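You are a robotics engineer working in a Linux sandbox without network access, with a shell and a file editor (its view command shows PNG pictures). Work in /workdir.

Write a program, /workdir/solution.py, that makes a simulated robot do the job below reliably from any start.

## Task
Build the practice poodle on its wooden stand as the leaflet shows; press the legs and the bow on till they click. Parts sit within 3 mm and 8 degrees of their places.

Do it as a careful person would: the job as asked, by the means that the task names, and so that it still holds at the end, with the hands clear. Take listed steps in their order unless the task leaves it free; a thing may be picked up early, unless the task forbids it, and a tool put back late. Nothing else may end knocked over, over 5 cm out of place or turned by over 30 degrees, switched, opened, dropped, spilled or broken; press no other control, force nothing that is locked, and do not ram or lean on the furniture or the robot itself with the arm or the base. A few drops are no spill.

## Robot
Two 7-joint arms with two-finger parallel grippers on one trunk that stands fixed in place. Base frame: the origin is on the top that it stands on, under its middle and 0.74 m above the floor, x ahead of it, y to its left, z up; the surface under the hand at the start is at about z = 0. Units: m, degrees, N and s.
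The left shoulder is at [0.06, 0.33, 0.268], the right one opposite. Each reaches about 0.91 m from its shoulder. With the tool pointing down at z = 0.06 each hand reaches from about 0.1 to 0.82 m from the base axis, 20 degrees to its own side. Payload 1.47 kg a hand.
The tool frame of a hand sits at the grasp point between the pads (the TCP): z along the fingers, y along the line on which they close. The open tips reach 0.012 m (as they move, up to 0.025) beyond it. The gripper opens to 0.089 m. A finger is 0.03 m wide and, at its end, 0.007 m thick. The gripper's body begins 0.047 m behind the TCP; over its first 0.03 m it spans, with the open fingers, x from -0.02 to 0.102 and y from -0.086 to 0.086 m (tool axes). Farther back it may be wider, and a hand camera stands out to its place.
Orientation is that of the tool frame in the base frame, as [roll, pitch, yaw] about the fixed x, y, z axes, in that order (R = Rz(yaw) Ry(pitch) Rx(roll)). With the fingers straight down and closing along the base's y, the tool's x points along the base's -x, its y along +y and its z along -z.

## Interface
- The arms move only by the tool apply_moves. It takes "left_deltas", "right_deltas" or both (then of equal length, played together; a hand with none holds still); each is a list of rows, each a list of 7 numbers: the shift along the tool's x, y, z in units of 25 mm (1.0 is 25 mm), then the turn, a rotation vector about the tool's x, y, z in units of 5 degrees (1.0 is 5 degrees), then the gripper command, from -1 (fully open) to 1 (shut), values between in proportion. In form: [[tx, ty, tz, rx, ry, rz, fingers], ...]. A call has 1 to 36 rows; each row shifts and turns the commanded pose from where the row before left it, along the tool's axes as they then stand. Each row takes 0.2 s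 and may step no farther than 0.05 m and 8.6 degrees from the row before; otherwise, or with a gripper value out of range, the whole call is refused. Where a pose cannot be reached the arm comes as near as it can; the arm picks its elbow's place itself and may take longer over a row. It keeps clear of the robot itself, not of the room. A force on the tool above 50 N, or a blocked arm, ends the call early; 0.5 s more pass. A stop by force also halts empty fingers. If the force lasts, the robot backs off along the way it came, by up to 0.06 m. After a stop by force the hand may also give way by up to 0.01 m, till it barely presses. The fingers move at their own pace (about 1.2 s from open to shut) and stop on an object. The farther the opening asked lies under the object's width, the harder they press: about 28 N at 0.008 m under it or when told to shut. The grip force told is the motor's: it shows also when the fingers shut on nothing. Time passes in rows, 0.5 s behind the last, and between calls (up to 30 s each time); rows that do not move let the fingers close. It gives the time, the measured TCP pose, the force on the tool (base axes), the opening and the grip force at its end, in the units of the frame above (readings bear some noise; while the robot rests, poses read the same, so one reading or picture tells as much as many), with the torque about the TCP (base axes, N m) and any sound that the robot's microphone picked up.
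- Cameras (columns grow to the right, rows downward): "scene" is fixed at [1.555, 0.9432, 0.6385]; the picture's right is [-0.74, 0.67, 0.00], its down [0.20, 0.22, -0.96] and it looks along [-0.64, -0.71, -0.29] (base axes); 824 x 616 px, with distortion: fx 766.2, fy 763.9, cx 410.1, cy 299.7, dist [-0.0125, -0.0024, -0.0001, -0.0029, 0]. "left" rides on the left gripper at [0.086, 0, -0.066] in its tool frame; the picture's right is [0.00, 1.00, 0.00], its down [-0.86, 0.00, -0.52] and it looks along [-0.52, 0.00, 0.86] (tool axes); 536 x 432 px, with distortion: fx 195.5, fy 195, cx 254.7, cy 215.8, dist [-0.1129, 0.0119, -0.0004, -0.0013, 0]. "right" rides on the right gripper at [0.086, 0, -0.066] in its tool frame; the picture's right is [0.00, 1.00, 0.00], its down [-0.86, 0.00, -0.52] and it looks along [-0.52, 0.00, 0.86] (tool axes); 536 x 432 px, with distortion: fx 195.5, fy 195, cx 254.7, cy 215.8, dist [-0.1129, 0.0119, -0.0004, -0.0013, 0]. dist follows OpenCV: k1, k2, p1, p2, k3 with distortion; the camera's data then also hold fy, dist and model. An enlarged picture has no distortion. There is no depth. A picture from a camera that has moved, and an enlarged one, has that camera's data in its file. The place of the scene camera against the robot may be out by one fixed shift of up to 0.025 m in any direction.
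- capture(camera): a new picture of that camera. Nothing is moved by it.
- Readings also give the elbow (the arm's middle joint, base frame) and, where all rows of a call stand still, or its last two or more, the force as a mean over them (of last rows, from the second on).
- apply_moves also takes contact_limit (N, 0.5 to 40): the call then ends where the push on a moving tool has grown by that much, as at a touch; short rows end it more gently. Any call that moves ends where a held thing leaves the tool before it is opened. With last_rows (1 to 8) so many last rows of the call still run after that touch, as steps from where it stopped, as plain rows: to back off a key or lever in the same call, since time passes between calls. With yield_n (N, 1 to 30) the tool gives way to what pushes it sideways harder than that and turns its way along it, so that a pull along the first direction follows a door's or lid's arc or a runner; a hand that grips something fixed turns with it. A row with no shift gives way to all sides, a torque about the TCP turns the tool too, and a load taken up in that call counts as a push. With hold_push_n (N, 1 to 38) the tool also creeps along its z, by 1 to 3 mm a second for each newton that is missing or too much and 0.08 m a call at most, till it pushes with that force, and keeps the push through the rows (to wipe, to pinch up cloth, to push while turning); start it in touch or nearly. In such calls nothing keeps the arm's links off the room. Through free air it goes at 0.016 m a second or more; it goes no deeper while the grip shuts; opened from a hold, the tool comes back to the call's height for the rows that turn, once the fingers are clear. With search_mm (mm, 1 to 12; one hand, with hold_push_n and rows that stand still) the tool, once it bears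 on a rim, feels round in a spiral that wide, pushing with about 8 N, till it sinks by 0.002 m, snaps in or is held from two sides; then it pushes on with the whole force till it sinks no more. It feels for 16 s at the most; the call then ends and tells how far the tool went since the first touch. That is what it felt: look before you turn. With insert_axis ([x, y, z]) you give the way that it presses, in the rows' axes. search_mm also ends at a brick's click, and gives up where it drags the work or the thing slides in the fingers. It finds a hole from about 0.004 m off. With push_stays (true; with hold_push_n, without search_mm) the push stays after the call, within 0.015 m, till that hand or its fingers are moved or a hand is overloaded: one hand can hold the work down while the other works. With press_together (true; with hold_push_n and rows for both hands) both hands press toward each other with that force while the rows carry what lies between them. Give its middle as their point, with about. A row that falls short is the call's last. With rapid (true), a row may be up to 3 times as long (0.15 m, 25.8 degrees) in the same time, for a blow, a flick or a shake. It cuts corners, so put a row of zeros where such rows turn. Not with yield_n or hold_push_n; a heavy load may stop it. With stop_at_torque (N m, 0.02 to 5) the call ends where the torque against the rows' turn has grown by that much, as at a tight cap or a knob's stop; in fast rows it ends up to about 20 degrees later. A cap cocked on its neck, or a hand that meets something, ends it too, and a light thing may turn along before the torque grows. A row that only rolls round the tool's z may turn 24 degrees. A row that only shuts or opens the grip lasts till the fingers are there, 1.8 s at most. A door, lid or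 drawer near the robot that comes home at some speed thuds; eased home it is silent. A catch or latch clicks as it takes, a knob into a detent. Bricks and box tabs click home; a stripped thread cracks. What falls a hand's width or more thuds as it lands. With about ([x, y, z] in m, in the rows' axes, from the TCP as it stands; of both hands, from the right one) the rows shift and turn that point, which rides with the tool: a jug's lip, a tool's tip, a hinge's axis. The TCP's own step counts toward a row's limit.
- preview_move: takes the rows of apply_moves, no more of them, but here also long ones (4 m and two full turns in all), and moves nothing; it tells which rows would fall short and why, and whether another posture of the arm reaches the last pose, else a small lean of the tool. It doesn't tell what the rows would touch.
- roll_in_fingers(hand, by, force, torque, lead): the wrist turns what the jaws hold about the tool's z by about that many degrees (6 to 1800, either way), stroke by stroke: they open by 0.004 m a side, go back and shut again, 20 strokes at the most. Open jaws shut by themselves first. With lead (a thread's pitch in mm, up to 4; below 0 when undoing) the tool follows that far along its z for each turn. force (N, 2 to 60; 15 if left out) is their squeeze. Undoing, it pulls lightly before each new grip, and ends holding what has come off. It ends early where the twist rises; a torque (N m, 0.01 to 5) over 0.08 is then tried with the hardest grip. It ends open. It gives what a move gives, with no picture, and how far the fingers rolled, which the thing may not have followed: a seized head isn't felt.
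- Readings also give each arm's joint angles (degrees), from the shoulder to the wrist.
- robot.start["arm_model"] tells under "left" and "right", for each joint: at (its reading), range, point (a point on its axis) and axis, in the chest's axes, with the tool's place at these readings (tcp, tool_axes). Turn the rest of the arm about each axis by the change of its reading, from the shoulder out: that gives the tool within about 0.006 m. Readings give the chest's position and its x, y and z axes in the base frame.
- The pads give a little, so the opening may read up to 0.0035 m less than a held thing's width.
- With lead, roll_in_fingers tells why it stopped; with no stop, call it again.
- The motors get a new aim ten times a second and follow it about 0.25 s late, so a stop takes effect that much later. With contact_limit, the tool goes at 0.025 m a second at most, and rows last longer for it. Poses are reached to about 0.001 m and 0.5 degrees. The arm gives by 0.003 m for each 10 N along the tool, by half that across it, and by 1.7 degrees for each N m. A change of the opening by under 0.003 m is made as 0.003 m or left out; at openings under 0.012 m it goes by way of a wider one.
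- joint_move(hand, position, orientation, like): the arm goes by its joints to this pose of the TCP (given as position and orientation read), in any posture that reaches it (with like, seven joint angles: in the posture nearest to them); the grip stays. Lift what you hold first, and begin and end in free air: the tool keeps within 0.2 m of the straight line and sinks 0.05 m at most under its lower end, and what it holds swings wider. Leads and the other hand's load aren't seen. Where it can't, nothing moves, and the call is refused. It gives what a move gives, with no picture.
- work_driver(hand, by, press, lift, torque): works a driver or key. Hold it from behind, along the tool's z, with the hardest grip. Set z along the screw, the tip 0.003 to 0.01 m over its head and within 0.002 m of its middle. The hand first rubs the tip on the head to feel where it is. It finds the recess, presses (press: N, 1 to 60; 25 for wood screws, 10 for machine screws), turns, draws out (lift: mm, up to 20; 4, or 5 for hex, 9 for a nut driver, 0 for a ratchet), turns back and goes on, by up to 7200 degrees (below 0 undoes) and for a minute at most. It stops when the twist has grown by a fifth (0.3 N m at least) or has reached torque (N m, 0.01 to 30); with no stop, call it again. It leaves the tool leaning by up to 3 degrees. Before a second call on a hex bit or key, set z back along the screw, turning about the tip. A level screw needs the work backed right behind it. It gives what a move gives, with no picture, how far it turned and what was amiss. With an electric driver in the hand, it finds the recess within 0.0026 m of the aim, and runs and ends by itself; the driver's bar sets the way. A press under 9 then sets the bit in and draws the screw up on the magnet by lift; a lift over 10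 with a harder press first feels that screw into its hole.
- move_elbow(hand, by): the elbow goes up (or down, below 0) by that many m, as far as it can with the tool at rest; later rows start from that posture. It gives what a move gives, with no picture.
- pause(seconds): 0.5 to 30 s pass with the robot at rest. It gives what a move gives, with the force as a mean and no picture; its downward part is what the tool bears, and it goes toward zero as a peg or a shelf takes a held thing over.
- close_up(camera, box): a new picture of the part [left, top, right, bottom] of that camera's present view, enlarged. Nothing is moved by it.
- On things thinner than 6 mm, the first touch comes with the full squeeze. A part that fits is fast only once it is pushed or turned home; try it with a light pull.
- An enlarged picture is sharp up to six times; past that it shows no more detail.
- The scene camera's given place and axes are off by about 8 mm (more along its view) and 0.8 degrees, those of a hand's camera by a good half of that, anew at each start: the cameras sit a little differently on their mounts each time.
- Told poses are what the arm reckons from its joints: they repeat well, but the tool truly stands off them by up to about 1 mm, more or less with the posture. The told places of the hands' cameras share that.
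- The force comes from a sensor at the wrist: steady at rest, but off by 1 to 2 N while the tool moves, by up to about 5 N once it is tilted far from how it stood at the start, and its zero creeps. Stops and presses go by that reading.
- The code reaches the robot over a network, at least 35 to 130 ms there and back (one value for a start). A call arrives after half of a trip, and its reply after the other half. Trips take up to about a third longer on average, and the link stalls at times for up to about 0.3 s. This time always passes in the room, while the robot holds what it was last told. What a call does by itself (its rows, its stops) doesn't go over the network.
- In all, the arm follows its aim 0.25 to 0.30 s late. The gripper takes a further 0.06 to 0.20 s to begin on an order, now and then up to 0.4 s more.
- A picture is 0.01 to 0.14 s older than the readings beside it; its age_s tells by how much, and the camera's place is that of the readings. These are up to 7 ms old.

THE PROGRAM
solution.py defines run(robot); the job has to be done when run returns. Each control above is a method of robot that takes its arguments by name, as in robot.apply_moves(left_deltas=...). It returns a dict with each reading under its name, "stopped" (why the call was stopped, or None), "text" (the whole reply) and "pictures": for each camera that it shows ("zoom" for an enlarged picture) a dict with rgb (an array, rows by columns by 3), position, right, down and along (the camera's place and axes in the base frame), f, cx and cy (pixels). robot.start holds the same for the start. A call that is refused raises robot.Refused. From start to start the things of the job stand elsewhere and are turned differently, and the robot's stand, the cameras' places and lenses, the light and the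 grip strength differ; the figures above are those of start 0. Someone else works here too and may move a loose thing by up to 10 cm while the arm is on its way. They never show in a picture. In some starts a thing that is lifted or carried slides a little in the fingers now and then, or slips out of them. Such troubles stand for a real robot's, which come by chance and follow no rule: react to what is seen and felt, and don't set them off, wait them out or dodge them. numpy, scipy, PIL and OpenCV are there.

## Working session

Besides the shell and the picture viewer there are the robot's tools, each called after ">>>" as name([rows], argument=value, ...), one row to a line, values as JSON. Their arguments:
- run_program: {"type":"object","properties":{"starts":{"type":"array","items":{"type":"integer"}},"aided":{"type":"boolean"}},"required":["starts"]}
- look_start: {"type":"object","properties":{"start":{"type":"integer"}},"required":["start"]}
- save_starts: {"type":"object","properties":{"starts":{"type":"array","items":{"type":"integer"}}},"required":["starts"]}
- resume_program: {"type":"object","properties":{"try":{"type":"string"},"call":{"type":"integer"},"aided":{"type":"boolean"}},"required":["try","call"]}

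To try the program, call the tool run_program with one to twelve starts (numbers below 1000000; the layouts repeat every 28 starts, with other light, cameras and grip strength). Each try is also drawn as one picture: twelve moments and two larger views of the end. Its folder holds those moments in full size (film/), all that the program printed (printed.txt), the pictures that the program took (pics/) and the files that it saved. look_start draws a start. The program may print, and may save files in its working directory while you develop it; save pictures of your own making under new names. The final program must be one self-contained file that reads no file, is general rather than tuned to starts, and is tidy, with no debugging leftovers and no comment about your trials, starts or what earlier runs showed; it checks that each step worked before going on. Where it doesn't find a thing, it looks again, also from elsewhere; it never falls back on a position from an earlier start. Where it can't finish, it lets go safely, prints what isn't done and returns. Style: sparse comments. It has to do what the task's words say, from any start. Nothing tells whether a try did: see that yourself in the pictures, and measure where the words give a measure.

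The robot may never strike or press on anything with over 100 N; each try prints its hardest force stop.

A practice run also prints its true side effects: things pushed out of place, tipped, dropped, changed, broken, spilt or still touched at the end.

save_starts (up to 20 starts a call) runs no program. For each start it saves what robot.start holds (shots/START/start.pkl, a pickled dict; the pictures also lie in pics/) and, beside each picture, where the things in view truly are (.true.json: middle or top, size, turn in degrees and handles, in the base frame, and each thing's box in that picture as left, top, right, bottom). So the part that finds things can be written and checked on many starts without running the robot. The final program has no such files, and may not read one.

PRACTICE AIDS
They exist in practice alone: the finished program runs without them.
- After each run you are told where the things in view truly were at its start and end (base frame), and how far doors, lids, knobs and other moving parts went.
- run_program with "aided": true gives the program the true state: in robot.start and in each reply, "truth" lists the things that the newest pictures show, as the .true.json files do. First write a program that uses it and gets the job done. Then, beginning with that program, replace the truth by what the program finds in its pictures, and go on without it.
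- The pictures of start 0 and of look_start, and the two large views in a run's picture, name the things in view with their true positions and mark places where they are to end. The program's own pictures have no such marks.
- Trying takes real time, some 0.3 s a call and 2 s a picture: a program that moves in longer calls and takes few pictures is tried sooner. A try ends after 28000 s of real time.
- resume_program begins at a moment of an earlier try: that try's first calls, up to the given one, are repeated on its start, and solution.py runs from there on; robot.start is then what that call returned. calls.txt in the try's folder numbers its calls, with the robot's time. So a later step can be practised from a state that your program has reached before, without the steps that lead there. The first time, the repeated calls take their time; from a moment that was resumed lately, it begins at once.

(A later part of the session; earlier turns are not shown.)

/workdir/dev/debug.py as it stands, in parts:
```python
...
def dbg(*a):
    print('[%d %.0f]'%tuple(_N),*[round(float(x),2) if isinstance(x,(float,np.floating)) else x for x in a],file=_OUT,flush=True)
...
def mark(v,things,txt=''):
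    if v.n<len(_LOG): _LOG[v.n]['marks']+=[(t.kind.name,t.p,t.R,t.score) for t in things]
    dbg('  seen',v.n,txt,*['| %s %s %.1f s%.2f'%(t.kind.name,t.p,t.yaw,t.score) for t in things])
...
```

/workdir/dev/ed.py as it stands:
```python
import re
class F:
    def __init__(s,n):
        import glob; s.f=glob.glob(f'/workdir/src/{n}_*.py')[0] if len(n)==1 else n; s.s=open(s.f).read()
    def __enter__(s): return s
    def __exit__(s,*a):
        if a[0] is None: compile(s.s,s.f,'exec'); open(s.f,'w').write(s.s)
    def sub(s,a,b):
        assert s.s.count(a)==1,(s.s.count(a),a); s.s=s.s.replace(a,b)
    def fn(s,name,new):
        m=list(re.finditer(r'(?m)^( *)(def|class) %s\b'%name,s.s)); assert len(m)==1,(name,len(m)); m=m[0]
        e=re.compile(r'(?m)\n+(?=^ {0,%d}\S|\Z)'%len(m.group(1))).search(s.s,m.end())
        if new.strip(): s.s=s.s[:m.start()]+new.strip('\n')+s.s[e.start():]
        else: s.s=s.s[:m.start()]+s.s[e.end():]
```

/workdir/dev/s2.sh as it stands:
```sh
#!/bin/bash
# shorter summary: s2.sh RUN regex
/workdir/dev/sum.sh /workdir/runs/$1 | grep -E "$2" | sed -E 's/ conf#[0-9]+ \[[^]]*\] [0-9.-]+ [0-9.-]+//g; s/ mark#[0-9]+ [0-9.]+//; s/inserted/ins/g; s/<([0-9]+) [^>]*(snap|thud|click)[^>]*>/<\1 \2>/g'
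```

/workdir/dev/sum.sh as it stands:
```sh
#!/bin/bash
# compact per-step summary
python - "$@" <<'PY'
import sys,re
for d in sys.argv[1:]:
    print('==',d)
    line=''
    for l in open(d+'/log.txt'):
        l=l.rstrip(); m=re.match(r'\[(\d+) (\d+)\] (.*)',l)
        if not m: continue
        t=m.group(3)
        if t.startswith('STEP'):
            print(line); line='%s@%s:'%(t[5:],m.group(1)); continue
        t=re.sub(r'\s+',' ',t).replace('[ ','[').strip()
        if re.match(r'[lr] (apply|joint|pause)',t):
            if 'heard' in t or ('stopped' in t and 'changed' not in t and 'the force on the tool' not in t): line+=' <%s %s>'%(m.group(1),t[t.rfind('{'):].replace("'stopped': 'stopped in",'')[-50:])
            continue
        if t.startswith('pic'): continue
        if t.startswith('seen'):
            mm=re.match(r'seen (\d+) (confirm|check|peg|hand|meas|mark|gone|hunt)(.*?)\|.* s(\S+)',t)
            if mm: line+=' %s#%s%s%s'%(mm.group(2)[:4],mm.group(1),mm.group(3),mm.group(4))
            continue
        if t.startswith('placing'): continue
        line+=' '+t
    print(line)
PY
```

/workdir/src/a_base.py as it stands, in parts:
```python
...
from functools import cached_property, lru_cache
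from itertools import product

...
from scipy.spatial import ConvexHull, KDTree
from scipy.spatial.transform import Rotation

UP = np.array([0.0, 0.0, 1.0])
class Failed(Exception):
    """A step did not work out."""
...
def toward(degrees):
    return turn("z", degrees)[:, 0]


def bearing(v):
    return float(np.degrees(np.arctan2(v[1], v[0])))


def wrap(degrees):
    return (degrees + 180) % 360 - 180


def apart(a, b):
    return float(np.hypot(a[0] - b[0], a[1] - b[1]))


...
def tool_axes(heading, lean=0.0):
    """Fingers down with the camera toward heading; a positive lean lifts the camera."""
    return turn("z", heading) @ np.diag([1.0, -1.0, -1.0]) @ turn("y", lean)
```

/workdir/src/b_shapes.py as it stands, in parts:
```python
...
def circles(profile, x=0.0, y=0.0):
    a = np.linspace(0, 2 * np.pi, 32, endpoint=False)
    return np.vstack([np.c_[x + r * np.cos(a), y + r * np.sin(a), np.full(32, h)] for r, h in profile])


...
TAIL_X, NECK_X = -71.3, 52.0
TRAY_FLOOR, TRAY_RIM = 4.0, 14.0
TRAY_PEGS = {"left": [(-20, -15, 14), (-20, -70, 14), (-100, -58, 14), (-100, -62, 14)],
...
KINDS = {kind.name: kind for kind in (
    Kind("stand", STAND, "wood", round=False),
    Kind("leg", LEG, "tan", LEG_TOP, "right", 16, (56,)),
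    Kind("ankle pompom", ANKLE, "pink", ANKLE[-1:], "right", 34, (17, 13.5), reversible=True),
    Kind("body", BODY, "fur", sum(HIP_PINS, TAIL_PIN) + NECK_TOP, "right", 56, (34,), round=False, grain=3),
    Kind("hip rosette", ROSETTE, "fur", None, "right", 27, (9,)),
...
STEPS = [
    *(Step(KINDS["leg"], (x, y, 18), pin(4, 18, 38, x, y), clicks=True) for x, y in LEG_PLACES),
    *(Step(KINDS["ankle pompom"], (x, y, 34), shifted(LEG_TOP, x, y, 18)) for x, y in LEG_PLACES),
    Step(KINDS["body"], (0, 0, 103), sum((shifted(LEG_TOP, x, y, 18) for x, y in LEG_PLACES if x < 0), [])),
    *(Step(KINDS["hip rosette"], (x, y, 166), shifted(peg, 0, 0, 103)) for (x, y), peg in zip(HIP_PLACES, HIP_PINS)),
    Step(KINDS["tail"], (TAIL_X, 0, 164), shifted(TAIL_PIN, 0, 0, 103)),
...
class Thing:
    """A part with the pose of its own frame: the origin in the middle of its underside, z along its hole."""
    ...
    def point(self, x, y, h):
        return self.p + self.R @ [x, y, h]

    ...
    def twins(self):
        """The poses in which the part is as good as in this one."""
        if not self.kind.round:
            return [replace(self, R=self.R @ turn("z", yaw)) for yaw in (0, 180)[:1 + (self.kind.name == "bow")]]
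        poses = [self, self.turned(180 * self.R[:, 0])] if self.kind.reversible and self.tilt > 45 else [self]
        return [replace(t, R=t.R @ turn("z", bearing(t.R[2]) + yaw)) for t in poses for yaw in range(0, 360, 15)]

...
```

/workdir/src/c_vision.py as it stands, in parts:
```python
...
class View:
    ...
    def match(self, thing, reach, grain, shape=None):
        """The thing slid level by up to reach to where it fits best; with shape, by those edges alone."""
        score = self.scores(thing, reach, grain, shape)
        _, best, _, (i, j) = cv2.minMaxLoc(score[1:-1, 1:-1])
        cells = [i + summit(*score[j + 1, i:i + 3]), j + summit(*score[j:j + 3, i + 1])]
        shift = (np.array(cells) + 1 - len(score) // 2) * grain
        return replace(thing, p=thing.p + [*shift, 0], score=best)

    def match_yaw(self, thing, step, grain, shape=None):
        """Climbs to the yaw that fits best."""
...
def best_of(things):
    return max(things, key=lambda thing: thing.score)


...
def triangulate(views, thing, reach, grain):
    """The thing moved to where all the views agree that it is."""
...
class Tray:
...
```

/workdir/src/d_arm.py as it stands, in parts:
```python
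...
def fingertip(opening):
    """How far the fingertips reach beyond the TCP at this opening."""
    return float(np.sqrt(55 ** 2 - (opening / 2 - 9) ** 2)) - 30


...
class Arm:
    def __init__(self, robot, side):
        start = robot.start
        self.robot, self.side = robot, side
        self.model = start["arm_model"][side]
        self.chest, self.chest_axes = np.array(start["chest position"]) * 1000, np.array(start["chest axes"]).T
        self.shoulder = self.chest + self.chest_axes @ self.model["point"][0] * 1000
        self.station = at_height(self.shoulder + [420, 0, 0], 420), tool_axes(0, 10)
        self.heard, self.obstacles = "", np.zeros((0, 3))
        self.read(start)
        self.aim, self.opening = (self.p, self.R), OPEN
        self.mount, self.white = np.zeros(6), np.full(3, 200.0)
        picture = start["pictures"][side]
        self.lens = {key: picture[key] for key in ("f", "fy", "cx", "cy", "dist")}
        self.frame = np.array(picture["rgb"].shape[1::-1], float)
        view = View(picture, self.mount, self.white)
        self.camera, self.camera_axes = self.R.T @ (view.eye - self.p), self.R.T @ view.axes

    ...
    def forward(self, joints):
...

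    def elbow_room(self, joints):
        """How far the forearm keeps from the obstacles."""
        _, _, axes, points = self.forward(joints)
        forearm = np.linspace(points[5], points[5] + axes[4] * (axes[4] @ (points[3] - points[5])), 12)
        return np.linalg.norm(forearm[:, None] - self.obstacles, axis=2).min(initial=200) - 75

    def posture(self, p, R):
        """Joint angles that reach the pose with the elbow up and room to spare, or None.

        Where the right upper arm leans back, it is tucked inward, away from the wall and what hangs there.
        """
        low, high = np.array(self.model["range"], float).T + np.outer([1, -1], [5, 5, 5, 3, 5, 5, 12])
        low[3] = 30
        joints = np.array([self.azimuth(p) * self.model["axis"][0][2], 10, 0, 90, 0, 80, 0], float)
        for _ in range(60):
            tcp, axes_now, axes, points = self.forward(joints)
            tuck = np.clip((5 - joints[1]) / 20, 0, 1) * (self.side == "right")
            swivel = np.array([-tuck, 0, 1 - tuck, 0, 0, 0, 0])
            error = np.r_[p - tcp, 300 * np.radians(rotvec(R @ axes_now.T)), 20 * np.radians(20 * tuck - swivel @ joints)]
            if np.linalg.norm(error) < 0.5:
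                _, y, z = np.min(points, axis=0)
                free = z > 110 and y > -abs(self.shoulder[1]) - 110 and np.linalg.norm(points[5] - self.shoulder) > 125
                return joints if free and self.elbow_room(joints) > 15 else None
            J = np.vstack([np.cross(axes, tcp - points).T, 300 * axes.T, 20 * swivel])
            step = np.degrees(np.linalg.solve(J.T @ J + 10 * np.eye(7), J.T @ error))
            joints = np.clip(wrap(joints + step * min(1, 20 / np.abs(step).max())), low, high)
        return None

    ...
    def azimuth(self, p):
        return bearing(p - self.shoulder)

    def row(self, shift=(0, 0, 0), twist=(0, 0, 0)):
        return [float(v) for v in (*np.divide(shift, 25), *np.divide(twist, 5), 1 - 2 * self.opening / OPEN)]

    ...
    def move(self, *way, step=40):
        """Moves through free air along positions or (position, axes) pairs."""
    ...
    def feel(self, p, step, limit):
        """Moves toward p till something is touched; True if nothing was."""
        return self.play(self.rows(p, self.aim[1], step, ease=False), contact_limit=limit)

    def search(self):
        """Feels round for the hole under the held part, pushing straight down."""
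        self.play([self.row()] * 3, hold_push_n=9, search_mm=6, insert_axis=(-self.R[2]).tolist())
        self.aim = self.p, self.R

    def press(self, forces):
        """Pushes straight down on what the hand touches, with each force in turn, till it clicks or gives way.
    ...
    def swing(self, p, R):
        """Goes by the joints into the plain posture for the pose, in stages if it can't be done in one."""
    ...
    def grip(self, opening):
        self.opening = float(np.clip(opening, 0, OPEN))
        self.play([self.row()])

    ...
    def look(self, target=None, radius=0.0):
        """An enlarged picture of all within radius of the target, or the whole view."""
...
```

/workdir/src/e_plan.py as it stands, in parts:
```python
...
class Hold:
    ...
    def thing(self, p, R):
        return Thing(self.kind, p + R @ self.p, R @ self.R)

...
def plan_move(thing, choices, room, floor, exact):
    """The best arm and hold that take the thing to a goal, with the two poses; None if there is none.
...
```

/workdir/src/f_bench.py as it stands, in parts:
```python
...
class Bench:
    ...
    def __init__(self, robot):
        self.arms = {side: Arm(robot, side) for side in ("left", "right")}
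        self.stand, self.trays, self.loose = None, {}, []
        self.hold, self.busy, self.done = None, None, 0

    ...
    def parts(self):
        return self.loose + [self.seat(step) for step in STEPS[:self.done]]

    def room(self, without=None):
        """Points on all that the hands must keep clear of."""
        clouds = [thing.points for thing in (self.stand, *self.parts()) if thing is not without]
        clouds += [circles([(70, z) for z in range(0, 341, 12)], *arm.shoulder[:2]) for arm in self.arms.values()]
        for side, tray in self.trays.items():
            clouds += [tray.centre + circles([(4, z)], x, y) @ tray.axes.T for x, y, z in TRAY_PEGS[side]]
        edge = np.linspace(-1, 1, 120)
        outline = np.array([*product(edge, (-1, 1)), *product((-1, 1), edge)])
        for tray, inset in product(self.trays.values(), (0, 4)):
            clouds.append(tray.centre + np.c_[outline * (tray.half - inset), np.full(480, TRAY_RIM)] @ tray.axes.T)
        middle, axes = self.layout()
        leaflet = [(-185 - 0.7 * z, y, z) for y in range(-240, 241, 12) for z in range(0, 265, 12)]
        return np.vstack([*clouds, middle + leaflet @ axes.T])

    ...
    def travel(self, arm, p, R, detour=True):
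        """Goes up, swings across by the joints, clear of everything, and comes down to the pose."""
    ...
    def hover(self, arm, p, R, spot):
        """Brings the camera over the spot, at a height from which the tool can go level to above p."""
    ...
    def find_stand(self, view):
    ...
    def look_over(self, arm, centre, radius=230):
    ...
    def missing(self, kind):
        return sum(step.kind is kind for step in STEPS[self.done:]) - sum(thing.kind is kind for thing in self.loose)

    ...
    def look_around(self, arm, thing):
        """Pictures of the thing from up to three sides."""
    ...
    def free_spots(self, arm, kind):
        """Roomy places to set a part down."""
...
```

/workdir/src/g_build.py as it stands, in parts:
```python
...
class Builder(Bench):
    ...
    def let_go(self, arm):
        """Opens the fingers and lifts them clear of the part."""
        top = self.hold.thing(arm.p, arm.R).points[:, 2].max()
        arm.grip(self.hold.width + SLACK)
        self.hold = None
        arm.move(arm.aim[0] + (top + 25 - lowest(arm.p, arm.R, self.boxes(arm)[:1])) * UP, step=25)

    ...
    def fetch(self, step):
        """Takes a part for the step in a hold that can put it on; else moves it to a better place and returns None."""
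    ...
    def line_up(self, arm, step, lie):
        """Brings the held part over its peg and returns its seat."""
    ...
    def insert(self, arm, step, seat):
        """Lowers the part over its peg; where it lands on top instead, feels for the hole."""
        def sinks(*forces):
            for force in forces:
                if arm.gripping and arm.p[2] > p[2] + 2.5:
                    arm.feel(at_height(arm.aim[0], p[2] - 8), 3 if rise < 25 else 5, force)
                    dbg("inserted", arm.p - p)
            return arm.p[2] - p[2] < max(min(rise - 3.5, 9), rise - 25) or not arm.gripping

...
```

```bash
cd /workdir && cat > /tmp/e2.py <<'E'
import sys; sys.path.insert(0,'dev')
from ed import F
with F('g') as f:
    f.sub('''        self.hover(arm, p + over + 30 * UP, R, thing.middle)
''','''        if self.mishaps:
            self.snags.append(p - 200 * R[:, 2])
        self.hover(arm, p + over + 30 * UP, R, thing.middle)
''')
    f.sub("            if sinks(6, 10):\n","            if sinks(6, 12, 18) if step.clicks else sinks(6, 10):\n")
    f.fn('press_home','''
    def press_home(self, arm, part):
        """Presses on the part with the shut fingertips till it clicks."""
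        top = part.point(0, 0, 17 if part.kind.name == "bow" else part.kind.height) + fingertip(0) * UP
        R = tool_axes(arm.azimuth(top) + (part.yaw - arm.azimuth(top) + 90) % 180 - 90)
        arm.grip(0)
        self.travel(arm, top + 30 * UP, R)
        for _ in range(3):
            arm.move((top + 10 * UP, R), step=15)
            touched = not arm.feel(top - 4 * UP, 3, 3)
            dbg("touch", arm.p - top)
            if touched:
                arm.press((10, 18, 25, 31, 36, 40, 42, 42, 42))
            if "snap" in arm.heard:
                break
        else:
            self.doubts.append(f"the {part.kind.name} was not heard to click")
        arm.move(top + 30 * UP)
''')
    f.fn('sits','''
    def sits(self, arm, seat):
        view = arm.look(seat.middle, seat.kind.size + 15)
        seen = view.match(seat, 8, 0.9)
        if not seat.kind.round:
            seen = best_of([view.match_yaw(seen, 2, 0.9), view.match(seat, 8, 0.5, seat.kind.mark)])
        mark(view, [seen], "check %s %.1f " % ((seen.p - seat.p)[:2], wrap(seen.yaw - seat.yaw)))
        return seen.score > 0.28 and apart(seen.p, seat.p) < 5

    def find_on_peg(self, step):
        """Looks from several sides whether a missing part is in its place after all, and if so finishes the step."""
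        arm, seen = self.busy, None
        self.done += 1
        with suppress(Failed):
            self.find_stand(self.look_over(arm, self.stand.p))
            views = self.look_around(arm, self.seat(step))
            seen = triangulate(views, self.seat(step), 10, 0.9) if len(views) > 1 else None
            dbg("onpeg", seen and (seen.p - self.seat(step).p, seen.score, [mark(v, [seen]) for v in views] and ""))
        if not seen or seen.score < 0.28 or np.linalg.norm(seen.p - self.seat(step).p) > 7:
            self.done -= 1
            return False
        if step.clicks:
            self.press_home(arm, seen)
        return True
''')
    f.fn('mount','''
    def mount(self, step, arm, lie):
        name, seat = step.kind.name, self.line_up(arm, step, lie)
        if not arm.gripping:
            raise Failed(f"the {name} slipped out of the fingers")
        self.insert(arm, step, seat)
        self.last = seat.p
        self.let_go(arm)
        if not self.sits(arm, seat) and "snap" not in arm.heard:
            raise Failed(f"the {name} is not in its place")
        self.done += 1
        if step.clicks and "snap" not in arm.heard:
            self.press_home(arm, seat)

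    def attempt(self, step):
        for arm in self.arms.values():
            arm.obstacles = np.array([max(part.points, key=UP.dot) for part in (self.stand, *self.parts())])
            arm.heard = ""
        if self.missing(step.kind) > 0 and apart(self.last, self.seat(step).p) < 60 and self.find_on_peg(step):
            return
        fetched = self.fetch(step)
        if fetched:
            self.mount(step, *fetched)
''')
    f.sub('''            for arm in self.arms.values():
                arm.obstacles = np.array([max(part.points, key=UP.dot) for part in (self.stand, *self.parts())])
            try:
                fetched = self.fetch(step)
                if fetched:
                    self.mount(step, *fetched)
''','''            try:
                self.attempt(step)
''')
E
python /tmp/e2.py && python dev/build.py
```

```text
1482 lines
```

>>> run_program(starts=[4,6,9,5])

```text
start 4: the program ran to its end; ended at 689 s after 504 calls; force stops 0; side effects: none; picture: runs/022_start4/film.png
truly, at the start (base frame, m): poodle stand middle [0.466, 0.044, 0.019], turned 83.0 degrees; ankle pompom middle [0.526, -0.339, 0.018], turned 89.0 degrees; ankle pompom middle [0.527, -0.284, 0.018], turned 89.0 degrees; ankle pompom middle [0.528, -0.229, 0.018], turned 89.0 degrees; ankle pompom middle [0.529, -0.174, 0.018], turned 89.0 degrees; poodle body middle [0.388, -0.271, 0.064], turned 89.0 degrees; hip rosette middle [0.463, -0.338, 0.014], turned 89.0 degrees; hip rosette middle [0.464, -0.278, 0.014], turned 89.0 degrees; poodle tail middle [0.464, -0.173, 0.032], turned 89.0 degrees; tail pompom middle [0.466, -0.223, 0.02], turned 89.0 degrees; neck ruff middle [0.573, 0.244, 0.016], turned 89.0 degrees; poodle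 collar middle [0.575, 0.328, 0.01], turned 116.0 degrees; poodle head middle [0.384, 0.264, 0.041], turned 89.0 degrees; poodle ear middle [0.463, 0.236, 0.025], turned 89.0 degrees; poodle ear middle [0.464, 0.291, 0.025], turned 89.0 degrees; topknot middle [0.575, 0.467, 0.011], turned 77.0 degrees
truly, at the end (base frame, m): poodle stand middle [0.466, 0.043, 0.019], turned 83.0 degrees; ankle pompom middle [0.48, -0.007, 0.048], turned 90.0 degrees; ankle pompom middle [0.492, 0.088, 0.048], turned 51.0 degrees; ankle pompom middle [0.44, -0.002, 0.048], turned 81.0 degrees; ankle pompom middle [0.452, 0.093, 0.048], turned 81.0 degrees; poodle body middle [0.466, 0.043, 0.163], turned 83.0 degrees; hip rosette middle [0.476, 0.003, 0.176], turned 81.0 degrees; hip rosette middle [0.445, 0.007, 0.176], turned 22.0 degrees; poodle tail middle [0.457, -0.027, 0.192], turned 112.0 degrees; tail pompom middle [0.457, -0.027, 0.222], turned 112.0 degrees; neck ruff middle [0.473, 0.094, 0.184], turned 66.0 degrees; poodle collar middle [0.472, 0.094, 0.201], turned 94.0 degrees; poodle head middle [0.474, 0.11, 0.245], turned 82.0 degrees; poodle ear middle [0.438, 0.099, 0.233], turned 97.0 degrees; poodle ear middle [0.506, 0.089, 0.233], turned 82.0 degrees; topknot middle [0.473, 0.094, 0.259], turned -20.0 degrees
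real 924 cpu 29 calls [504, 689.0] pics 163

start 6: the program ran to its end; ended at 1070 s after 673 calls; force stops 0; side effects: none; picture: runs/022_start6/film.png
truly, at the start (base frame, m): poodle stand middle [0.411, 0.02, 0.019], turned 128.0 degrees; ankle pompom middle [0.728, -0.222, 0.018], turned 132.0 degrees; ankle pompom middle [0.691, -0.181, 0.018], turned 132.0 degrees; ankle pompom middle [0.655, -0.14, 0.018], turned 132.0 degrees; ankle pompom middle [0.618, -0.099, 0.018], turned 132.0 degrees; poodle body middle [0.581, -0.267, 0.064], turned 132.0 degrees; hip rosette middle [0.681, -0.264, 0.014], turned 132.0 degrees; hip rosette middle [0.641, -0.22, 0.014], turned 132.0 degrees; poodle tail middle [0.57, -0.143, 0.032], turned 132.0 degrees; tail pompom middle [0.605, -0.179, 0.02], turned 132.0 degrees; neck ruff middle [0.372, 0.241, 0.016], turned 131.0 degrees; poodle collar middle [0.172, 0.356, 0.006], turned -9.0 degrees; poodle head middle [0.218, 0.128, 0.041], turned 131.0 degrees; poodle ear middle [0.296, 0.161, 0.025], turned 131.0 degrees; poodle ear middle [0.296, 0.244, 0.025], turned 41.0 degrees; topknot middle [0.158, 0.217, 0.015], turned 72.0 degrees
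truly, at the end (base frame, m): poodle stand middle [0.411, 0.02, 0.019], turned 128.0 degrees; ankle pompom middle [0.457, -0.006, 0.048], turned 160.0 degrees; ankle pompom middle [0.396, 0.07, 0.048], turned -159.0 degrees; ankle pompom middle [0.425, -0.031, 0.048], turned -175.0 degrees; ankle pompom middle [0.365, 0.045, 0.048], turned -160.0 degrees; poodle body middle [0.411, 0.02, 0.163], turned 128.0 degrees; hip rosette middle [0.447, 0.0, 0.176], turned 169.0 degrees; hip rosette middle [0.423, -0.019, 0.176], turned 155.0 degrees; poodle tail middle [0.455, -0.036, 0.192], turned 155.0 degrees; tail pompom middle [0.455, -0.036, 0.222], turned 155.0 degrees; neck ruff middle [0.379, 0.06, 0.184], turned 129.0 degrees; poodle collar middle [0.38, 0.061, 0.201], turned -91.0 degrees; poodle head middle [0.369, 0.074, 0.245], turned 128.0 degrees; poodle ear middle [0.353, 0.04, 0.233], turned 109.0 degrees; poodle ear middle [0.406, 0.082, 0.233], turned 4.0 degrees; topknot middle [0.379, 0.06, 0.259], turned 117.0 degrees
collar: the right arm fell short
collar: the right arm fell short
collar: the right arm fell short
collar: the left arm fell short
head: joint_move was refused: it found no way there; nothing moved
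head: joint_move was refused: it found no way there; nothing moved
topknot: the right arm fell short
topknot: the right arm fell short
topknot: joint_move was refused: it found no way there; nothing moved
bow: the right arm fell short
bow: the right arm fell short
real 1364 cpu 109 calls [673, 1069.9] pics 193

start 9: the program ran to its end; ended at 800 s after 536 calls; force stops 0; side effects: none; picture: runs/022_start9/film.png
truly, at the start (base frame, m): poodle stand middle [0.482, 0.011, 0.019], turned 88.0 degrees; ankle pompom middle [0.549, -0.385, 0.018], turned 89.0 degrees; ankle pompom middle [0.55, -0.33, 0.018], turned 89.0 degrees; ankle pompom middle [0.55, -0.275, 0.018], turned 89.0 degrees; ankle pompom middle [0.551, -0.22, 0.018], turned 89.0 degrees; poodle body middle [0.41, -0.318, 0.064], turned 89.0 degrees; hip rosette middle [0.486, -0.384, 0.014], turned 89.0 degrees; hip rosette middle [0.487, -0.324, 0.014], turned 89.0 degrees; poodle tail middle [0.486, -0.219, 0.032], turned 89.0 degrees; tail pompom middle [0.487, -0.269, 0.02], turned 89.0 degrees; neck ruff middle [0.615, 0.197, 0.016], turned 87.0 degrees; poodle collar middle [0.54, 0.307, 0.01], turned -82.0 degrees; poodle head middle [0.426, 0.223, 0.041], turned 87.0 degrees; poodle ear middle [0.505, 0.193, 0.025], turned 87.0 degrees; poodle ear middle [0.562, 0.259, 0.025], turned 83.0 degrees; topknot middle [0.459, 0.307, 0.015], turned -81.0 degrees
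truly, at the end (base frame, m): poodle stand middle [0.482, 0.011, 0.019], turned 88.0 degrees; ankle pompom middle [0.5, -0.037, 0.048], turned 94.0 degrees; ankle pompom middle [0.503, 0.059, 0.048], turned 161.0 degrees; ankle pompom middle [0.46, -0.036, 0.048], turned 87.0 degrees; ankle pompom middle [0.463, 0.059, 0.048], turned 74.0 degrees; poodle body middle [0.482, 0.012, 0.163], turned 88.0 degrees; hip rosette middle [0.497, -0.027, 0.176], turned 112.0 degrees; hip rosette middle [0.466, -0.026, 0.176], turned 29.0 degrees; poodle tail middle [0.48, -0.059, 0.192], turned 118.0 degrees; tail pompom middle [0.48, -0.059, 0.222], turned 102.0 degrees; neck ruff middle [0.485, 0.063, 0.184], turned 70.0 degrees; poodle collar middle [0.484, 0.063, 0.201], turned -99.0 degrees; poodle head middle [0.485, 0.08, 0.245], turned 88.0 degrees; poodle ear middle [0.451, 0.065, 0.233], turned 99.0 degrees; poodle ear middle [0.519, 0.063, 0.233], turned 97.0 degrees; topknot middle [0.484, 0.064, 0.259], turned -113.0 degrees
real 1100 cpu 45 calls [536, 799.6] pics 173

start 5: the program ran to its end; ended at 759 s after 532 calls; force stops 0; side effects: none; picture: runs/022_start5/film.png
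truly, at the start (base frame, m): poodle stand middle [0.484, 0.061, 0.019], turned 87.0 degrees; ankle pompom middle [0.497, -0.32, 0.018], turned 82.0 degrees; ankle pompom middle [0.504, -0.266, 0.018], turned 82.0 degrees; ankle pompom middle [0.511, -0.211, 0.018], turned 82.0 degrees; ankle pompom middle [0.519, -0.157, 0.018], turned 82.0 degrees; poodle body middle [0.367, -0.237, 0.064], turned 82.0 degrees; hip rosette middle [0.434, -0.312, 0.014], turned 82.0 degrees; hip rosette middle [0.442, -0.253, 0.014], turned 82.0 degrees; poodle tail middle [0.454, -0.148, 0.032], turned 82.0 degrees; tail pompom middle [0.449, -0.198, 0.02], turned 82.0 degrees; neck ruff middle [0.619, 0.252, 0.016], turned 83.0 degrees; poodle collar middle [0.54, 0.318, 0.01], turned -148.0 degrees; poodle head middle [0.432, 0.291, 0.041], turned 83.0 degrees; poodle ear middle [0.509, 0.255, 0.025], turned 83.0 degrees; poodle ear middle [0.653, 0.386, 0.025], turned 113.0 degrees; topknot middle [0.489, 0.377, 0.015], turned 84.0 degrees
truly, at the end (base frame, m): poodle stand middle [0.484, 0.061, 0.019], turned 87.0 degrees; ankle pompom middle [0.502, 0.012, 0.048], turned 94.0 degrees; ankle pompom middle [0.507, 0.108, 0.048], turned 49.0 degrees; ankle pompom middle [0.461, 0.014, 0.048], turned 78.0 degrees; ankle pompom middle [0.466, 0.11, 0.048], turned 78.0 degrees; poodle body middle [0.485, 0.062, 0.163], turned 87.0 degrees; hip rosette middle [0.498, 0.023, 0.176], turned 79.0 degrees; hip rosette middle [0.467, 0.025, 0.176], turned 124.0 degrees; poodle tail middle [0.481, -0.009, 0.192], turned 95.0 degrees; tail pompom middle [0.481, -0.009, 0.222], turned 109.0 degrees; neck ruff middle [0.487, 0.113, 0.184], turned 66.0 degrees; poodle collar middle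 [0.487, 0.113, 0.201], turned 179.0 degrees; poodle head middle [0.488, 0.13, 0.245], turned 87.0 degrees; poodle ear middle [0.453, 0.115, 0.233], turned 95.0 degrees; poodle ear middle [0.522, 0.112, 0.233], turned 110.0 degrees; topknot middle [0.487, 0.113, 0.259], turned 50.0 degrees
hip rosette: the left arm fell short
real 991 cpu 31 calls [532, 758.5] pics 170
```

```bash
cd /workdir && for n in 4 6 9 5; do echo == $n; grep -E "\] press|snap|STEP ([0-3]|19) " runs/022_start$n/log.txt | awk '/STEP/{printf "\n%s %s:", $4,$5} /snap/{printf " SNAP"} /\] press/{last=$0; sub(/.*press/,"",last); gsub(/ +/," ",last); sub(/\] \[[^]]*\]$/,"]",last); if(s){printf "%s",last; s=0} else printf "."} /snap/{s=1} /STEP/{s=0}'; echo; done; for n in 6 5; do grep -B1 "TROUBLE" runs/022_start$n/log.txt | grep -v '^--' | sed -E 's/ +/ /g; s/([0-9]\.[0-9]{3})[0-9]+/\1/g' | grep -v TROUBLE | cut -c1-250; done
```

```text
== 4

0 leg:.. SNAP 25 [-0.4 -0.5 26.1] [-0.1 0.5 -1.6]
1 leg:.. SNAP 25 [-0.4 -1. 25.9] [-0.2 -0.4 -1.5]
2 leg:.. SNAP 25 [ 1.6 0.9 25.2] [ 0. -0.2 -1.6]
3 leg:.. SNAP 25 [-0.8 0.5 25.4] [-0.3 0.2 -1.6]
19 bow: SNAP
== 6

0 leg:. SNAP 18 [ 2.1 1.8 16.9] [-0.2 -0.3 -1.2]
1 leg:... SNAP 31 [ 1.7 -0.3 30.4] [ 0.4 0.1 -1.7]
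2 leg:. SNAP 18 [ 0.5 1. 17.8] [-0.2 -0.8 -1.6]
3 leg:... SNAP 31 [ 0.7 0.7 30. ] [ 0.1 0.1 -1.3]
19 bow:
19 bow:
19 bow:
19 bow: SNAP
== 9

0 leg:.. SNAP 25 [-1. -0.4 26.6] [-0.6 -0.1 -1.3]
1 leg: SNAP
2 leg:.. SNAP 25 [ 0.2 0.3 25. ] [-0.4 -0.4 -1.2]
3 leg:.. SNAP 25 [ 1.5 1.8 24.2] [-0.3 0.7 -1.4]
19 bow:
19 bow: SNAP
== 5

0 leg:.. SNAP 25 [ 0.8 1.4 24.9] [ 0.1 0.3 -1.4]
1 leg:... SNAP 31 [ 0.6 0.2 30.4] [ 0. 0.4 -1.4]
2 leg:... SNAP 31 [ 0.3 0.1 32.8] [-0.2 0.2 -1.8]
3 leg:. SNAP 18 [ 1.2 0.8 17.6] [-0.7 0.2 -1.4]
19 bow: SNAP
[387 560] r apply 7 {} [172.4 357.9 106.2] [-179.9, 24.0, -14.8] F [-0.2, -0.1, -0.4] w 42.5 0.0 [71, 55, 3, 55, 22, 70, 80] {'right hand o': "row 5 (row 5: the arm would meet the robot's body; short by "}
[395 581] r apply 7 {} [172.8 358.2 106.8] [-179.9, 24.0, -14.8] F [-0.1, 0.0, 0.1] w 42.5 0.2 [72, 55, 2, 55, 23, 71, 80] {'right hand o': "row 5 (row 5: the arm would meet the robot's body; short by "}
[405 605] r apply 15 {} [173.6 351.5 104.6] [-179.9, -36.0, 135.0] F [-0.4, 0.0, -0.2] w 42.5 0.1 [68, 41, 7, 86, 41, 42, -91] {'right hand o': "row 12 (row 12: the arm would meet the robot's body; short b"}
[417 629] l apply 15 {} [175.3 358.1 100.6] [-179.9, 36.2, 44.8] F [-0.4, -0.5, 1.2] w 42.5 0.0 [-30, -27, 0, 166, 8, 76, 9] {'left hand ou': "row 12 (row 12: the arm would meet the robot's body; short b"}
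[455 689] REFUSED joint_move it found no way there; nothing moved {'hand': 'right', 'position': [0.164, 0.060, 0.139], 'orientation': [180.0, -0.0, 42.093], 'like': [-19.623, -70.759, 76.453, 132.327, 66.855, 86.651, -15.650]}
[466 702] REFUSED joint_move it found no way there; nothing moved {'hand': 'right', 'position': [0.164, 0.060, 0.139], 'orientation': [180.0, -0.0, 42.093], 'like': [-19.623, -70.759, 76.453, 132.327, 66.855, 86.651, -15.650]}
[542 826] r apply 17 {} [151.8 195.1 298.8] [-179.9, -0.1, 75.0] F [-0.2, -0.1, 0.1] w 54.3 0.2 [48, 12, 35, 92, -7, 77, 10] {'right hand o': 'row 4 (row 4: the arm would meet the other arm; short by 0.0'}
[556 855] r apply 17 {} [151.4 196.8 298.5] [-179.8, 0.0, 74.9] F [-0.2, -0.1, -0.1] w 54.3 0.1 [47, 13, 37, 91, -8, 77, 10] {'right hand o': 'row 5 (row 5: the arm would meet the other arm; short by 0.0'}
[572 886] REFUSED joint_move it found no way there; nothing moved {'hand': 'right', 'position': [0.139, 0.150, 0.228], 'orientation': [180.0, -12.000, 75.0], 'like': [-19.665, -67.123, 71.122, 119.817, 68.494, 84.453, -39.421]}
[603 940] r apply 17 {} [204.7 287.5 199.6] [180.0, 0.1, 129.5] F [-0.1, 0.1, 0.0] w 54.3 0.1 [74, 34, 3, 73, -2, 71, -51] {'right hand o': 'row 11 (row 11: the arm would meet the other arm; short by 0'}
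[616 962] r apply 17 {} [204.3 287.3 200.2] [-180.0, 0.0, 129.7] F [-0.2, 0.2, -0.1] w 54.3 0.0 [74, 34, 3, 73, -2, 71, -51] {'right hand o': 'row 11 (row 11: the arm would meet the other arm; short by 0'}
[287 405] l apply 10 {} [ 441.6 -252.2 173.3] [-179.9, -0.1, -59.9] F [-0.1, -0.4, 0.0] w 23.2 16.8 [55, 54, 2, 43, -1, 81, -2] {'left hand ou': 'row 9 (row 9: the arm would meet the other arm; short by 0.0'}
```

```bash
cd /workdir && cat > dev/p4.py <<'E'
def run(robot):
    import re
    b=Builder(robot)
    for arm in b.arms.values(): arm.swing(*arm.station); arm.grip(42)
    def probe(arm,base,az,heading,lean,zs,r0=300):
        R=tool_axes(heading,lean); p=base+r0*toward(az)+330*UP
        try: arm.swing(p,R)
        except Failed as e: return print(arm.side,az,heading,lean,e)
        out=[]
        for z in zs:
            rows=[arm.row(R.T@((z-330)*UP))]+[arm.row(R.T@(-(r0-200)*toward(az)))]+[arm.row(R.T@(-4*toward(az)))]*34
            r=robot.preview_move(**{arm.side+'_deltas':rows})
            m=re.search(r'\(row (\d+): ([^;]*)',r['text'])
            out.append('%d:%d%s'%(z,200-4*(int(m.group(1))-2),m.group(2)[-4:]) if m else '%d:-'%z)
        print(arm.side,az,heading,lean,*out); return r
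    arm=b.arms['left']; base=np.array([60.,330,0])
    for h,l in ((13,-24),(43,-24),(43,-36),(-17,-24),(73,-24)): r=probe(arm,base,13,h,l,(25,50,75,100,150,220))
    print({k:v for k,v in r.items() if k!='pictures' and not k.startswith(('left_','right_','chest'))})
    arm.swing(*arm.station); arm=b.arms['right']
    for h,l in ((-30,0),(0,0),(60,0),(0,-24)): r=probe(arm,base,-30,h,l,(25,50,75,100,150))
    for az,h in ((0,0),(0,90),(25,25),(-25,-25)): r=probe(arm,np.zeros(3),az,h,0,(25,100,200,300),340)
    r=robot.preview_move(right_deltas=[arm.row((0,0,-20))]); print({k:v for k,v in r.items() if k!='pictures' and not k.startswith(('left_','right_','chest'))})
    arm.swing(*arm.station)
E
python dev/build.py dev/p4.py
```

```text
1506 lines
```

>>> run_program(starts=[0])

```text
start 0: the program ran to its end; ended at 46 s after 86 calls; force stops 0; side effects: none; picture: runs/023_start0/film.png
truly, at the start (base frame, m): poodle stand middle [0.544, 0.042, 0.019], turned -90.0 degrees; ankle pompom middle [0.532, -0.324, 0.018], turned 85.0 degrees; ankle pompom middle [0.536, -0.269, 0.018], turned 85.0 degrees; ankle pompom middle [0.541, -0.214, 0.018], turned 85.0 degrees; ankle pompom middle [0.545, -0.16, 0.018], turned 85.0 degrees; poodle body middle [0.397, -0.248, 0.064], turned 85.0 degrees; hip rosette middle [0.469, -0.319, 0.014], turned 85.0 degrees; hip rosette middle [0.474, -0.259, 0.014], turned 85.0 degrees; poodle tail middle [0.48, -0.154, 0.032], turned 85.0 degrees; tail pompom middle [0.478, -0.204, 0.02], turned 85.0 degrees; neck ruff middle [0.64, 0.234, 0.016], turned 82.0 degrees; poodle collar middle [0.485, 0.486, 0.006], turned 20.0 degrees; poodle head middle [0.454, 0.275, 0.041], turned 82.0 degrees;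 poodle ear middle [0.53, 0.239, 0.025], turned 82.0 degrees; poodle ear middle [0.598, 0.303, 0.025], turned 85.0 degrees; topknot middle [0.478, 0.401, 0.015], turned -85.0 degrees
truly, at the end (base frame, m): poodle stand middle [0.544, 0.042, 0.019], turned -90.0 degrees; ankle pompom middle [0.532, -0.324, 0.018], turned 85.0 degrees; ankle pompom middle [0.536, -0.269, 0.018], turned 85.0 degrees; ankle pompom middle [0.541, -0.214, 0.018], turned 85.0 degrees; ankle pompom middle [0.545, -0.16, 0.018], turned 85.0 degrees; poodle body middle [0.397, -0.248, 0.064], turned 85.0 degrees; hip rosette middle [0.469, -0.319, 0.014], turned 85.0 degrees; hip rosette middle [0.474, -0.259, 0.014], turned 85.0 degrees; poodle tail middle [0.48, -0.154, 0.032], turned 85.0 degrees; tail pompom middle [0.478, -0.204, 0.02], turned 85.0 degrees; neck ruff middle [0.64, 0.234, 0.016], turned 82.0 degrees; poodle collar middle [0.485, 0.486, 0.006], turned 20.0 degrees; poodle head middle [0.454, 0.275, 0.041], turned 82.0 degrees; poodle ear middle [0.53, 0.239, 0.025], turned 82.0 degrees; poodle ear middle [0.598, 0.303, 0.025], turned 85.0 degrees; topknot middle [0.478, 0.401, 0.015], turned -85.0 degrees
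left 13 13 -24 25:92body 50:100body 75:100body 100:100body 150:92body 220:84body
left 13 43 -24 25:100body 50:112body 75:112body 100:112body 150:104body 220:92body
left 13 43 -36 25:100body 50:112body 75:112body 100:112body 150:104body 220:96body
left 13 -17 -24 25:104body 50:112body 75:112body 100:112body 150:104body 220:92body
left 13 73 -24 25:112body 50:120body 75:116body 100:116body 150:104body 220:108body
{'stopped': None, 'text': "left hand would fall short: row 25, 26, 27, 28, 29, 30, 31, 32, 33, 34, 35, 36 (row 25: the arm would meet the robot's body; short by 0.004 m and 0.0 degrees; no clear posture reaches the last pose from here)", 'left hand would fall short': "row 25, 26, 27, 28, 29, 30, 31, 32, 33, 34, 35, 36 (row 25: the arm would meet the robot's body; short by 0.004 m and 0.0 degrees; no clear posture reaches the last pose from here)"}
right -30 -30 0 25:120 arm 50:120 arm 75:120 arm 100:120 arm 150:136 arm
right -30 0 0 25:120 arm 50:120 arm 75:120 arm 100:116 arm 150:136 arm
right -30 60 0 25:148body 50:140body 75:136body 100:136body 150:136 arm
right -30 0 -24 25:104body 50:112body 75:112body 100:112body 150:100body
right 0 0 0 25:68body 100:- 200:- 300:-
right 0 90 0 25:100body 100:72body 200:- 300:-
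right 25 25 0 25:68body 100:- 200:- 300:-
right -25 -25 0 25:68body 100:- 200:- 300:-
{'stopped': None, 'text': 'every row is in reach', 'every row is in reach': ''}
real 61 cpu 1 calls [86, 46.1] pics 0
```

```bash
cd /workdir && cat > /tmp/e3.py <<'E'
import sys; sys.path.insert(0,'dev')
from ed import F
with F('d') as f:
    f.sub('''        self.heard, self.obstacles = "", np.zeros((0, 3))
''','''        self.heard, self.obstacles, self.neighbour = "", np.zeros((0, 3)), np.zeros((0, 3))
''')
    f.fn('elbow_room','''
    def links(self, joints):
        """Points along the upper arm, the forearm and the wrist."""
        tcp, R, axes, points = self.forward(joints)
        elbow = points[5] + axes[4] * (axes[4] @ (points[3] - points[5]))
        return np.linspace([points[0], elbow, tcp - 260 * R[:, 2]], [points[2], points[5], tcp - 50 * R[:, 2]], 12, axis=1)

    def elbow_room(self, joints):
        """How far the forearm keeps from the obstacles."""
        return cdist(self.links(joints)[1], self.obstacles).min(initial=200) - 75

    def is_free(self, joints):
        """Whether the arm keeps off the table, the wall, its own shoulder, the other arm and the obstacles."""
        links = self.links(joints)
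        _, y, z = np.min(self.forward(joints)[3], axis=0)
        return (z > 110 and y > -abs(self.shoulder[1]) - 110 and np.linalg.norm(links[1, -1] - self.shoulder) > 125
                and cdist(np.vstack(links), self.neighbour).min(initial=200) > 150 and self.elbow_room(joints) > 15)
''')
    f.sub('''                _, y, z = np.min(points, axis=0)
                free = z > 110 and y > -abs(self.shoulder[1]) - 110 and np.linalg.norm(points[5] - self.shoulder) > 125
                return joints if free and self.elbow_room(joints) > 15 else None
''','''                return joints if self.is_free(joints) else None
''')
    f.sub("        low[3] = 30\n","        low[[1, 3]] = -55 if self.side == \"right\" else -80, 30\n")
with F('a') as f:
    f.sub("from scipy.spatial.transform","from scipy.spatial.distance import cdist\nfrom scipy.spatial.transform")
with F('f') as f:
    f.sub('''        clouds += [circles([(70, z) for z in range(0, 341, 12)], *arm.shoulder[:2]) for arm in self.arms.values()]
''','''        clouds += [circles(ARM_BASE, *arm.shoulder[:2]) for arm in self.arms.values()]
''')
    f.sub('''        self.stand, self.trays, self.loose = None, {}, []
''','''        for arm, other in permutations(self.arms.values()):
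            arm.neighbour = np.vstack(other.links(other.posture(*other.station)))
        self.stand, self.trays, self.loose = None, {}, []
''')
with F('a') as f: f.sub("import product","import permutations, product")
with F('b') as f: f.sub("TRAY_FLOOR, TRAY_RIM = ","ARM_BASE = [(81 if z < 140 else 70, z) for z in range(0, 341, 12)]\nTRAY_FLOOR, TRAY_RIM = ")
E
python /tmp/e3.py; ls dev; cat > dev/planall.py <<'E'
# offline: plans every step of every layout from the true places
import sys; sys.path.insert(0,'/workdir/dev')
from lib import *
def load(run,k):
    d=pickle.load(open(glob.glob(f'/workdir/runs/{run}/snap{k}_*.pkl')[0],'rb'))
    class R0: start=pickle.load(open('/workdir/shots/%d/start.pkl'%(int(run.split('start')[1])%28),'rb'))
    b=Builder(R0); T=lambda t:Thing(KINDS[t[0]],t[1],t[2])
    b.stand=T(d['stand']); b.loose=[T(t) for t in d['loose']]; b.trays={k:Tray(**t) for k,t in d['trays'].items()}; b.done=d['done']
    return b
if __name__=='__main__':
  for run in sys.argv[1:]:
    b=load(run,0); out=[]
    for step in STEPS:
        for arm in b.arms.values(): arm.obstacles = np.array([max(part.points, key=UP.dot) for part in (b.stand, *b.parts())])
        kind=step.kind; t0=time.time()
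        thing=sorted((t for t in b.loose if t.kind is kind), key=lambda t: apart(t.p, b.stand.p))[0]
        choices = [(arm, 3 * (side != kind.side), b.seat(step).twins()) for side, arm in b.arms.items() if apart(thing.middle, arm.shoulder) < 830]
        plan=plan_move(thing,choices,b.room(without=thing),b.floor,True)
        out.append('%s:%s'%(kind.name[:4],'%s%.0f'%(plan[0].side[0],plan[1].cost) if plan else 'NONE')+('(%.0fs)'%(time.time()-t0) if time.time()-t0>2 else ''))
        b.loose.remove(thing); b.done+=1
    print(run,*out)
E
python dev/planall.py 022_start6 022_start5 022_start4 019_start21 022_start9
```

```text
build.py
cal4.npy
cal7left.npy
cal7right.npy
debug.py
ed.py
lg.sh
lib.py
mont.py
p1.py
p2.py
p3.py
p4.py
s2.sh
show.py
slides.py
src_v1
sum.sh
track.py
vis0.py
x0.py
022_start6 leg:r0 leg:r0 leg:r2(3s) leg:r2(2s) ankl:r2 ankl:r2 ankl:r2 ankl:r2 body:r0 hip :r0 hip :r0 tail:r0 tail:r0 neck:r0 coll:r8(3s) head:r0 ear:r2(3s) ear:r2(3s) topk:r3(3s) bow:NONE
022_start5 leg:r0 leg:r0 leg:r0 leg:r0 ankl:r2 ankl:r2 ankl:r2 ankl:r2 body:l0 hip :r4 hip :r3(3s) tail:r0 tail:r2 neck:l0 coll:l2 head:l2 ear:l2 ear:l2 topk:l0 bow:l3
022_start4 leg:r0 leg:r0 leg:r0 leg:r0 ankl:r2 ankl:r2 ankl:r2(2s) ankl:r2 body:r0 hip :r0 hip :r3 tail:r0 tail:r0 neck:l0 coll:l1 head:l2 ear:l2 ear:l4 topk:l0 bow:l3
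019_start21 leg:r0 leg:r0 leg:r0 leg:r2 ankl:r2 ankl:r2 ankl:r2 ankl:r2 body:r0 hip :r0 hip :r0 tail:r0 tail:r0 neck:r0 coll:r2 head:r0 ear:r2 ear:r2 topk:r0 bow:r2
022_start9 leg:r0 leg:r0 leg:r0 leg:r0 ankl:r2 ankl:r2 ankl:r2(2s) ankl:r2 body:r0 hip :r0 hip :r0 tail:r0 tail:r0 neck:l0 coll:l1 head:l2 ear:l2 ear:l2 topk:l3 bow:NONE
```

```bash
cd /workdir && python - <<'E'
import sys; sys.path.insert(0,'dev')
from planall import *
for run in ('022_start6','022_start9'):
    b=load(run,0); b.loose=[t for t in b.loose if t.kind.name=='bow']; b.done=19; thing=b.loose[0]; kind=thing.kind
    for arm in b.arms.values(): arm.obstacles = np.array([max(part.points, key=UP.dot) for part in (b.stand, *b.parts())])
    choices=[(arm,3*(side!=kind.side),b.free_spots(arm,kind)) for side,arm in b.arms.items()]
    plan=plan_move(thing,choices,b.room(without=thing),b.floor,False)
    print(thing.p,bearing(thing.R[:,2]),plan and (plan[0].side,plan[1].cost,plan[3].p,bearing(plan[3].R[:,2])))
    thing=plan[3]; b.loose=[thing]
    choices=[(arm,3*(side!=kind.side),b.seat(STEPS[19]).twins()) for side,arm in b.arms.items()]
    plan=plan_move(thing,choices,b.room(without=thing),b.floor,True); print(plan and (plan[0].side,plan[1].cost))
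E
dev/s2.sh 022_start9 "^19 bow" | sed -E 's/REFUSED[^}]*\}/REF/g' | cut -c1-450;  dev/s2.sh 022_start6 "^19 bow" | sed -E 's/REFUSED[^}]*\}/REF/g' | cut -c1-450
```

```text
[211.2  282.02  10.7 ] 129.34845323248965 ('right', 5.0, array([ 606.13, -276.36,   10.7 ]), 90.0)
('right', 2.25)
[544.34 417.54   6.7 ] -170.9324646607701 ('left', 0.75, array([512.38, 305.04,  10.7 ]), 90.0)
('left', 2.25)
19 bow@485: plan left False 0.75 [-0. 10. 20.5] clear [7.2, 24.9] meas#160 0.87 hold [0.2 -0.2 0.3] 15.9 setdown [512.4 305. 10.7] [0.1 -0.5 0. ] fit 0.76 0.03 0.77 inspected [512.7 315.6 10.7] tilt 0.0 low 4.0 0.76
19 bow@508: plan left True 2.25 [-16. 0. 18.6] clear [24.9, 8.1] meas#167 0.87 hold [-0. 0.4 0.2] 42.8 REF peg#170 [1.2 0.9] 0.62 peg#171 [1.3 0.4] 0.64 ins [0.6 -0.2 9.4] <531 snap> ins [0.6 0.4 0.5] chec#172 [0.7 -0.1] -2.0 0.72
19 bow@596: plan right True 0.75 [-10. 0. 18.6] clear [4.5, 5.0] meas#174 0.87 TROUBLE the right arm fell short
19 bow@604: plan right True 0.75 [-10. 0. 18.6] clear [5.4, 5.0] meas#177 0.88 TROUBLE the right arm fell short
19 bow@617: plan right False 8.0 [-19.1 0. 16. ] clear [15.9, 24.9] meas#180 0.88 hold [-0.5 0. 0.8] 42.5 setdown [596.5 -266.7 10.7] [0.1 -0.2 0.4] fit 0.75 0.04 0.76 inspected [609.3 -267.6 10.7] tilt 0.0 low 4.0 0.75
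19 bow@647: plan right True 0.75 [-10. 0. 18.6] clear [24.9, 5.0] meas#187 0.87 hold [-0.3 -0.2 1.4] 42.5 peg#190 [0. -0.7] 0.62 peg#191 [-0.1 -1. ] 0.62 ins [0.8 0.2 9. ] <668 snap> ins [0.5 -0. 0.6] chec#192 [-0.2 0. ] -0.3 0.73
```

```bash
cd /workdir && python dev/build.py
```

```text
1495 lines
```

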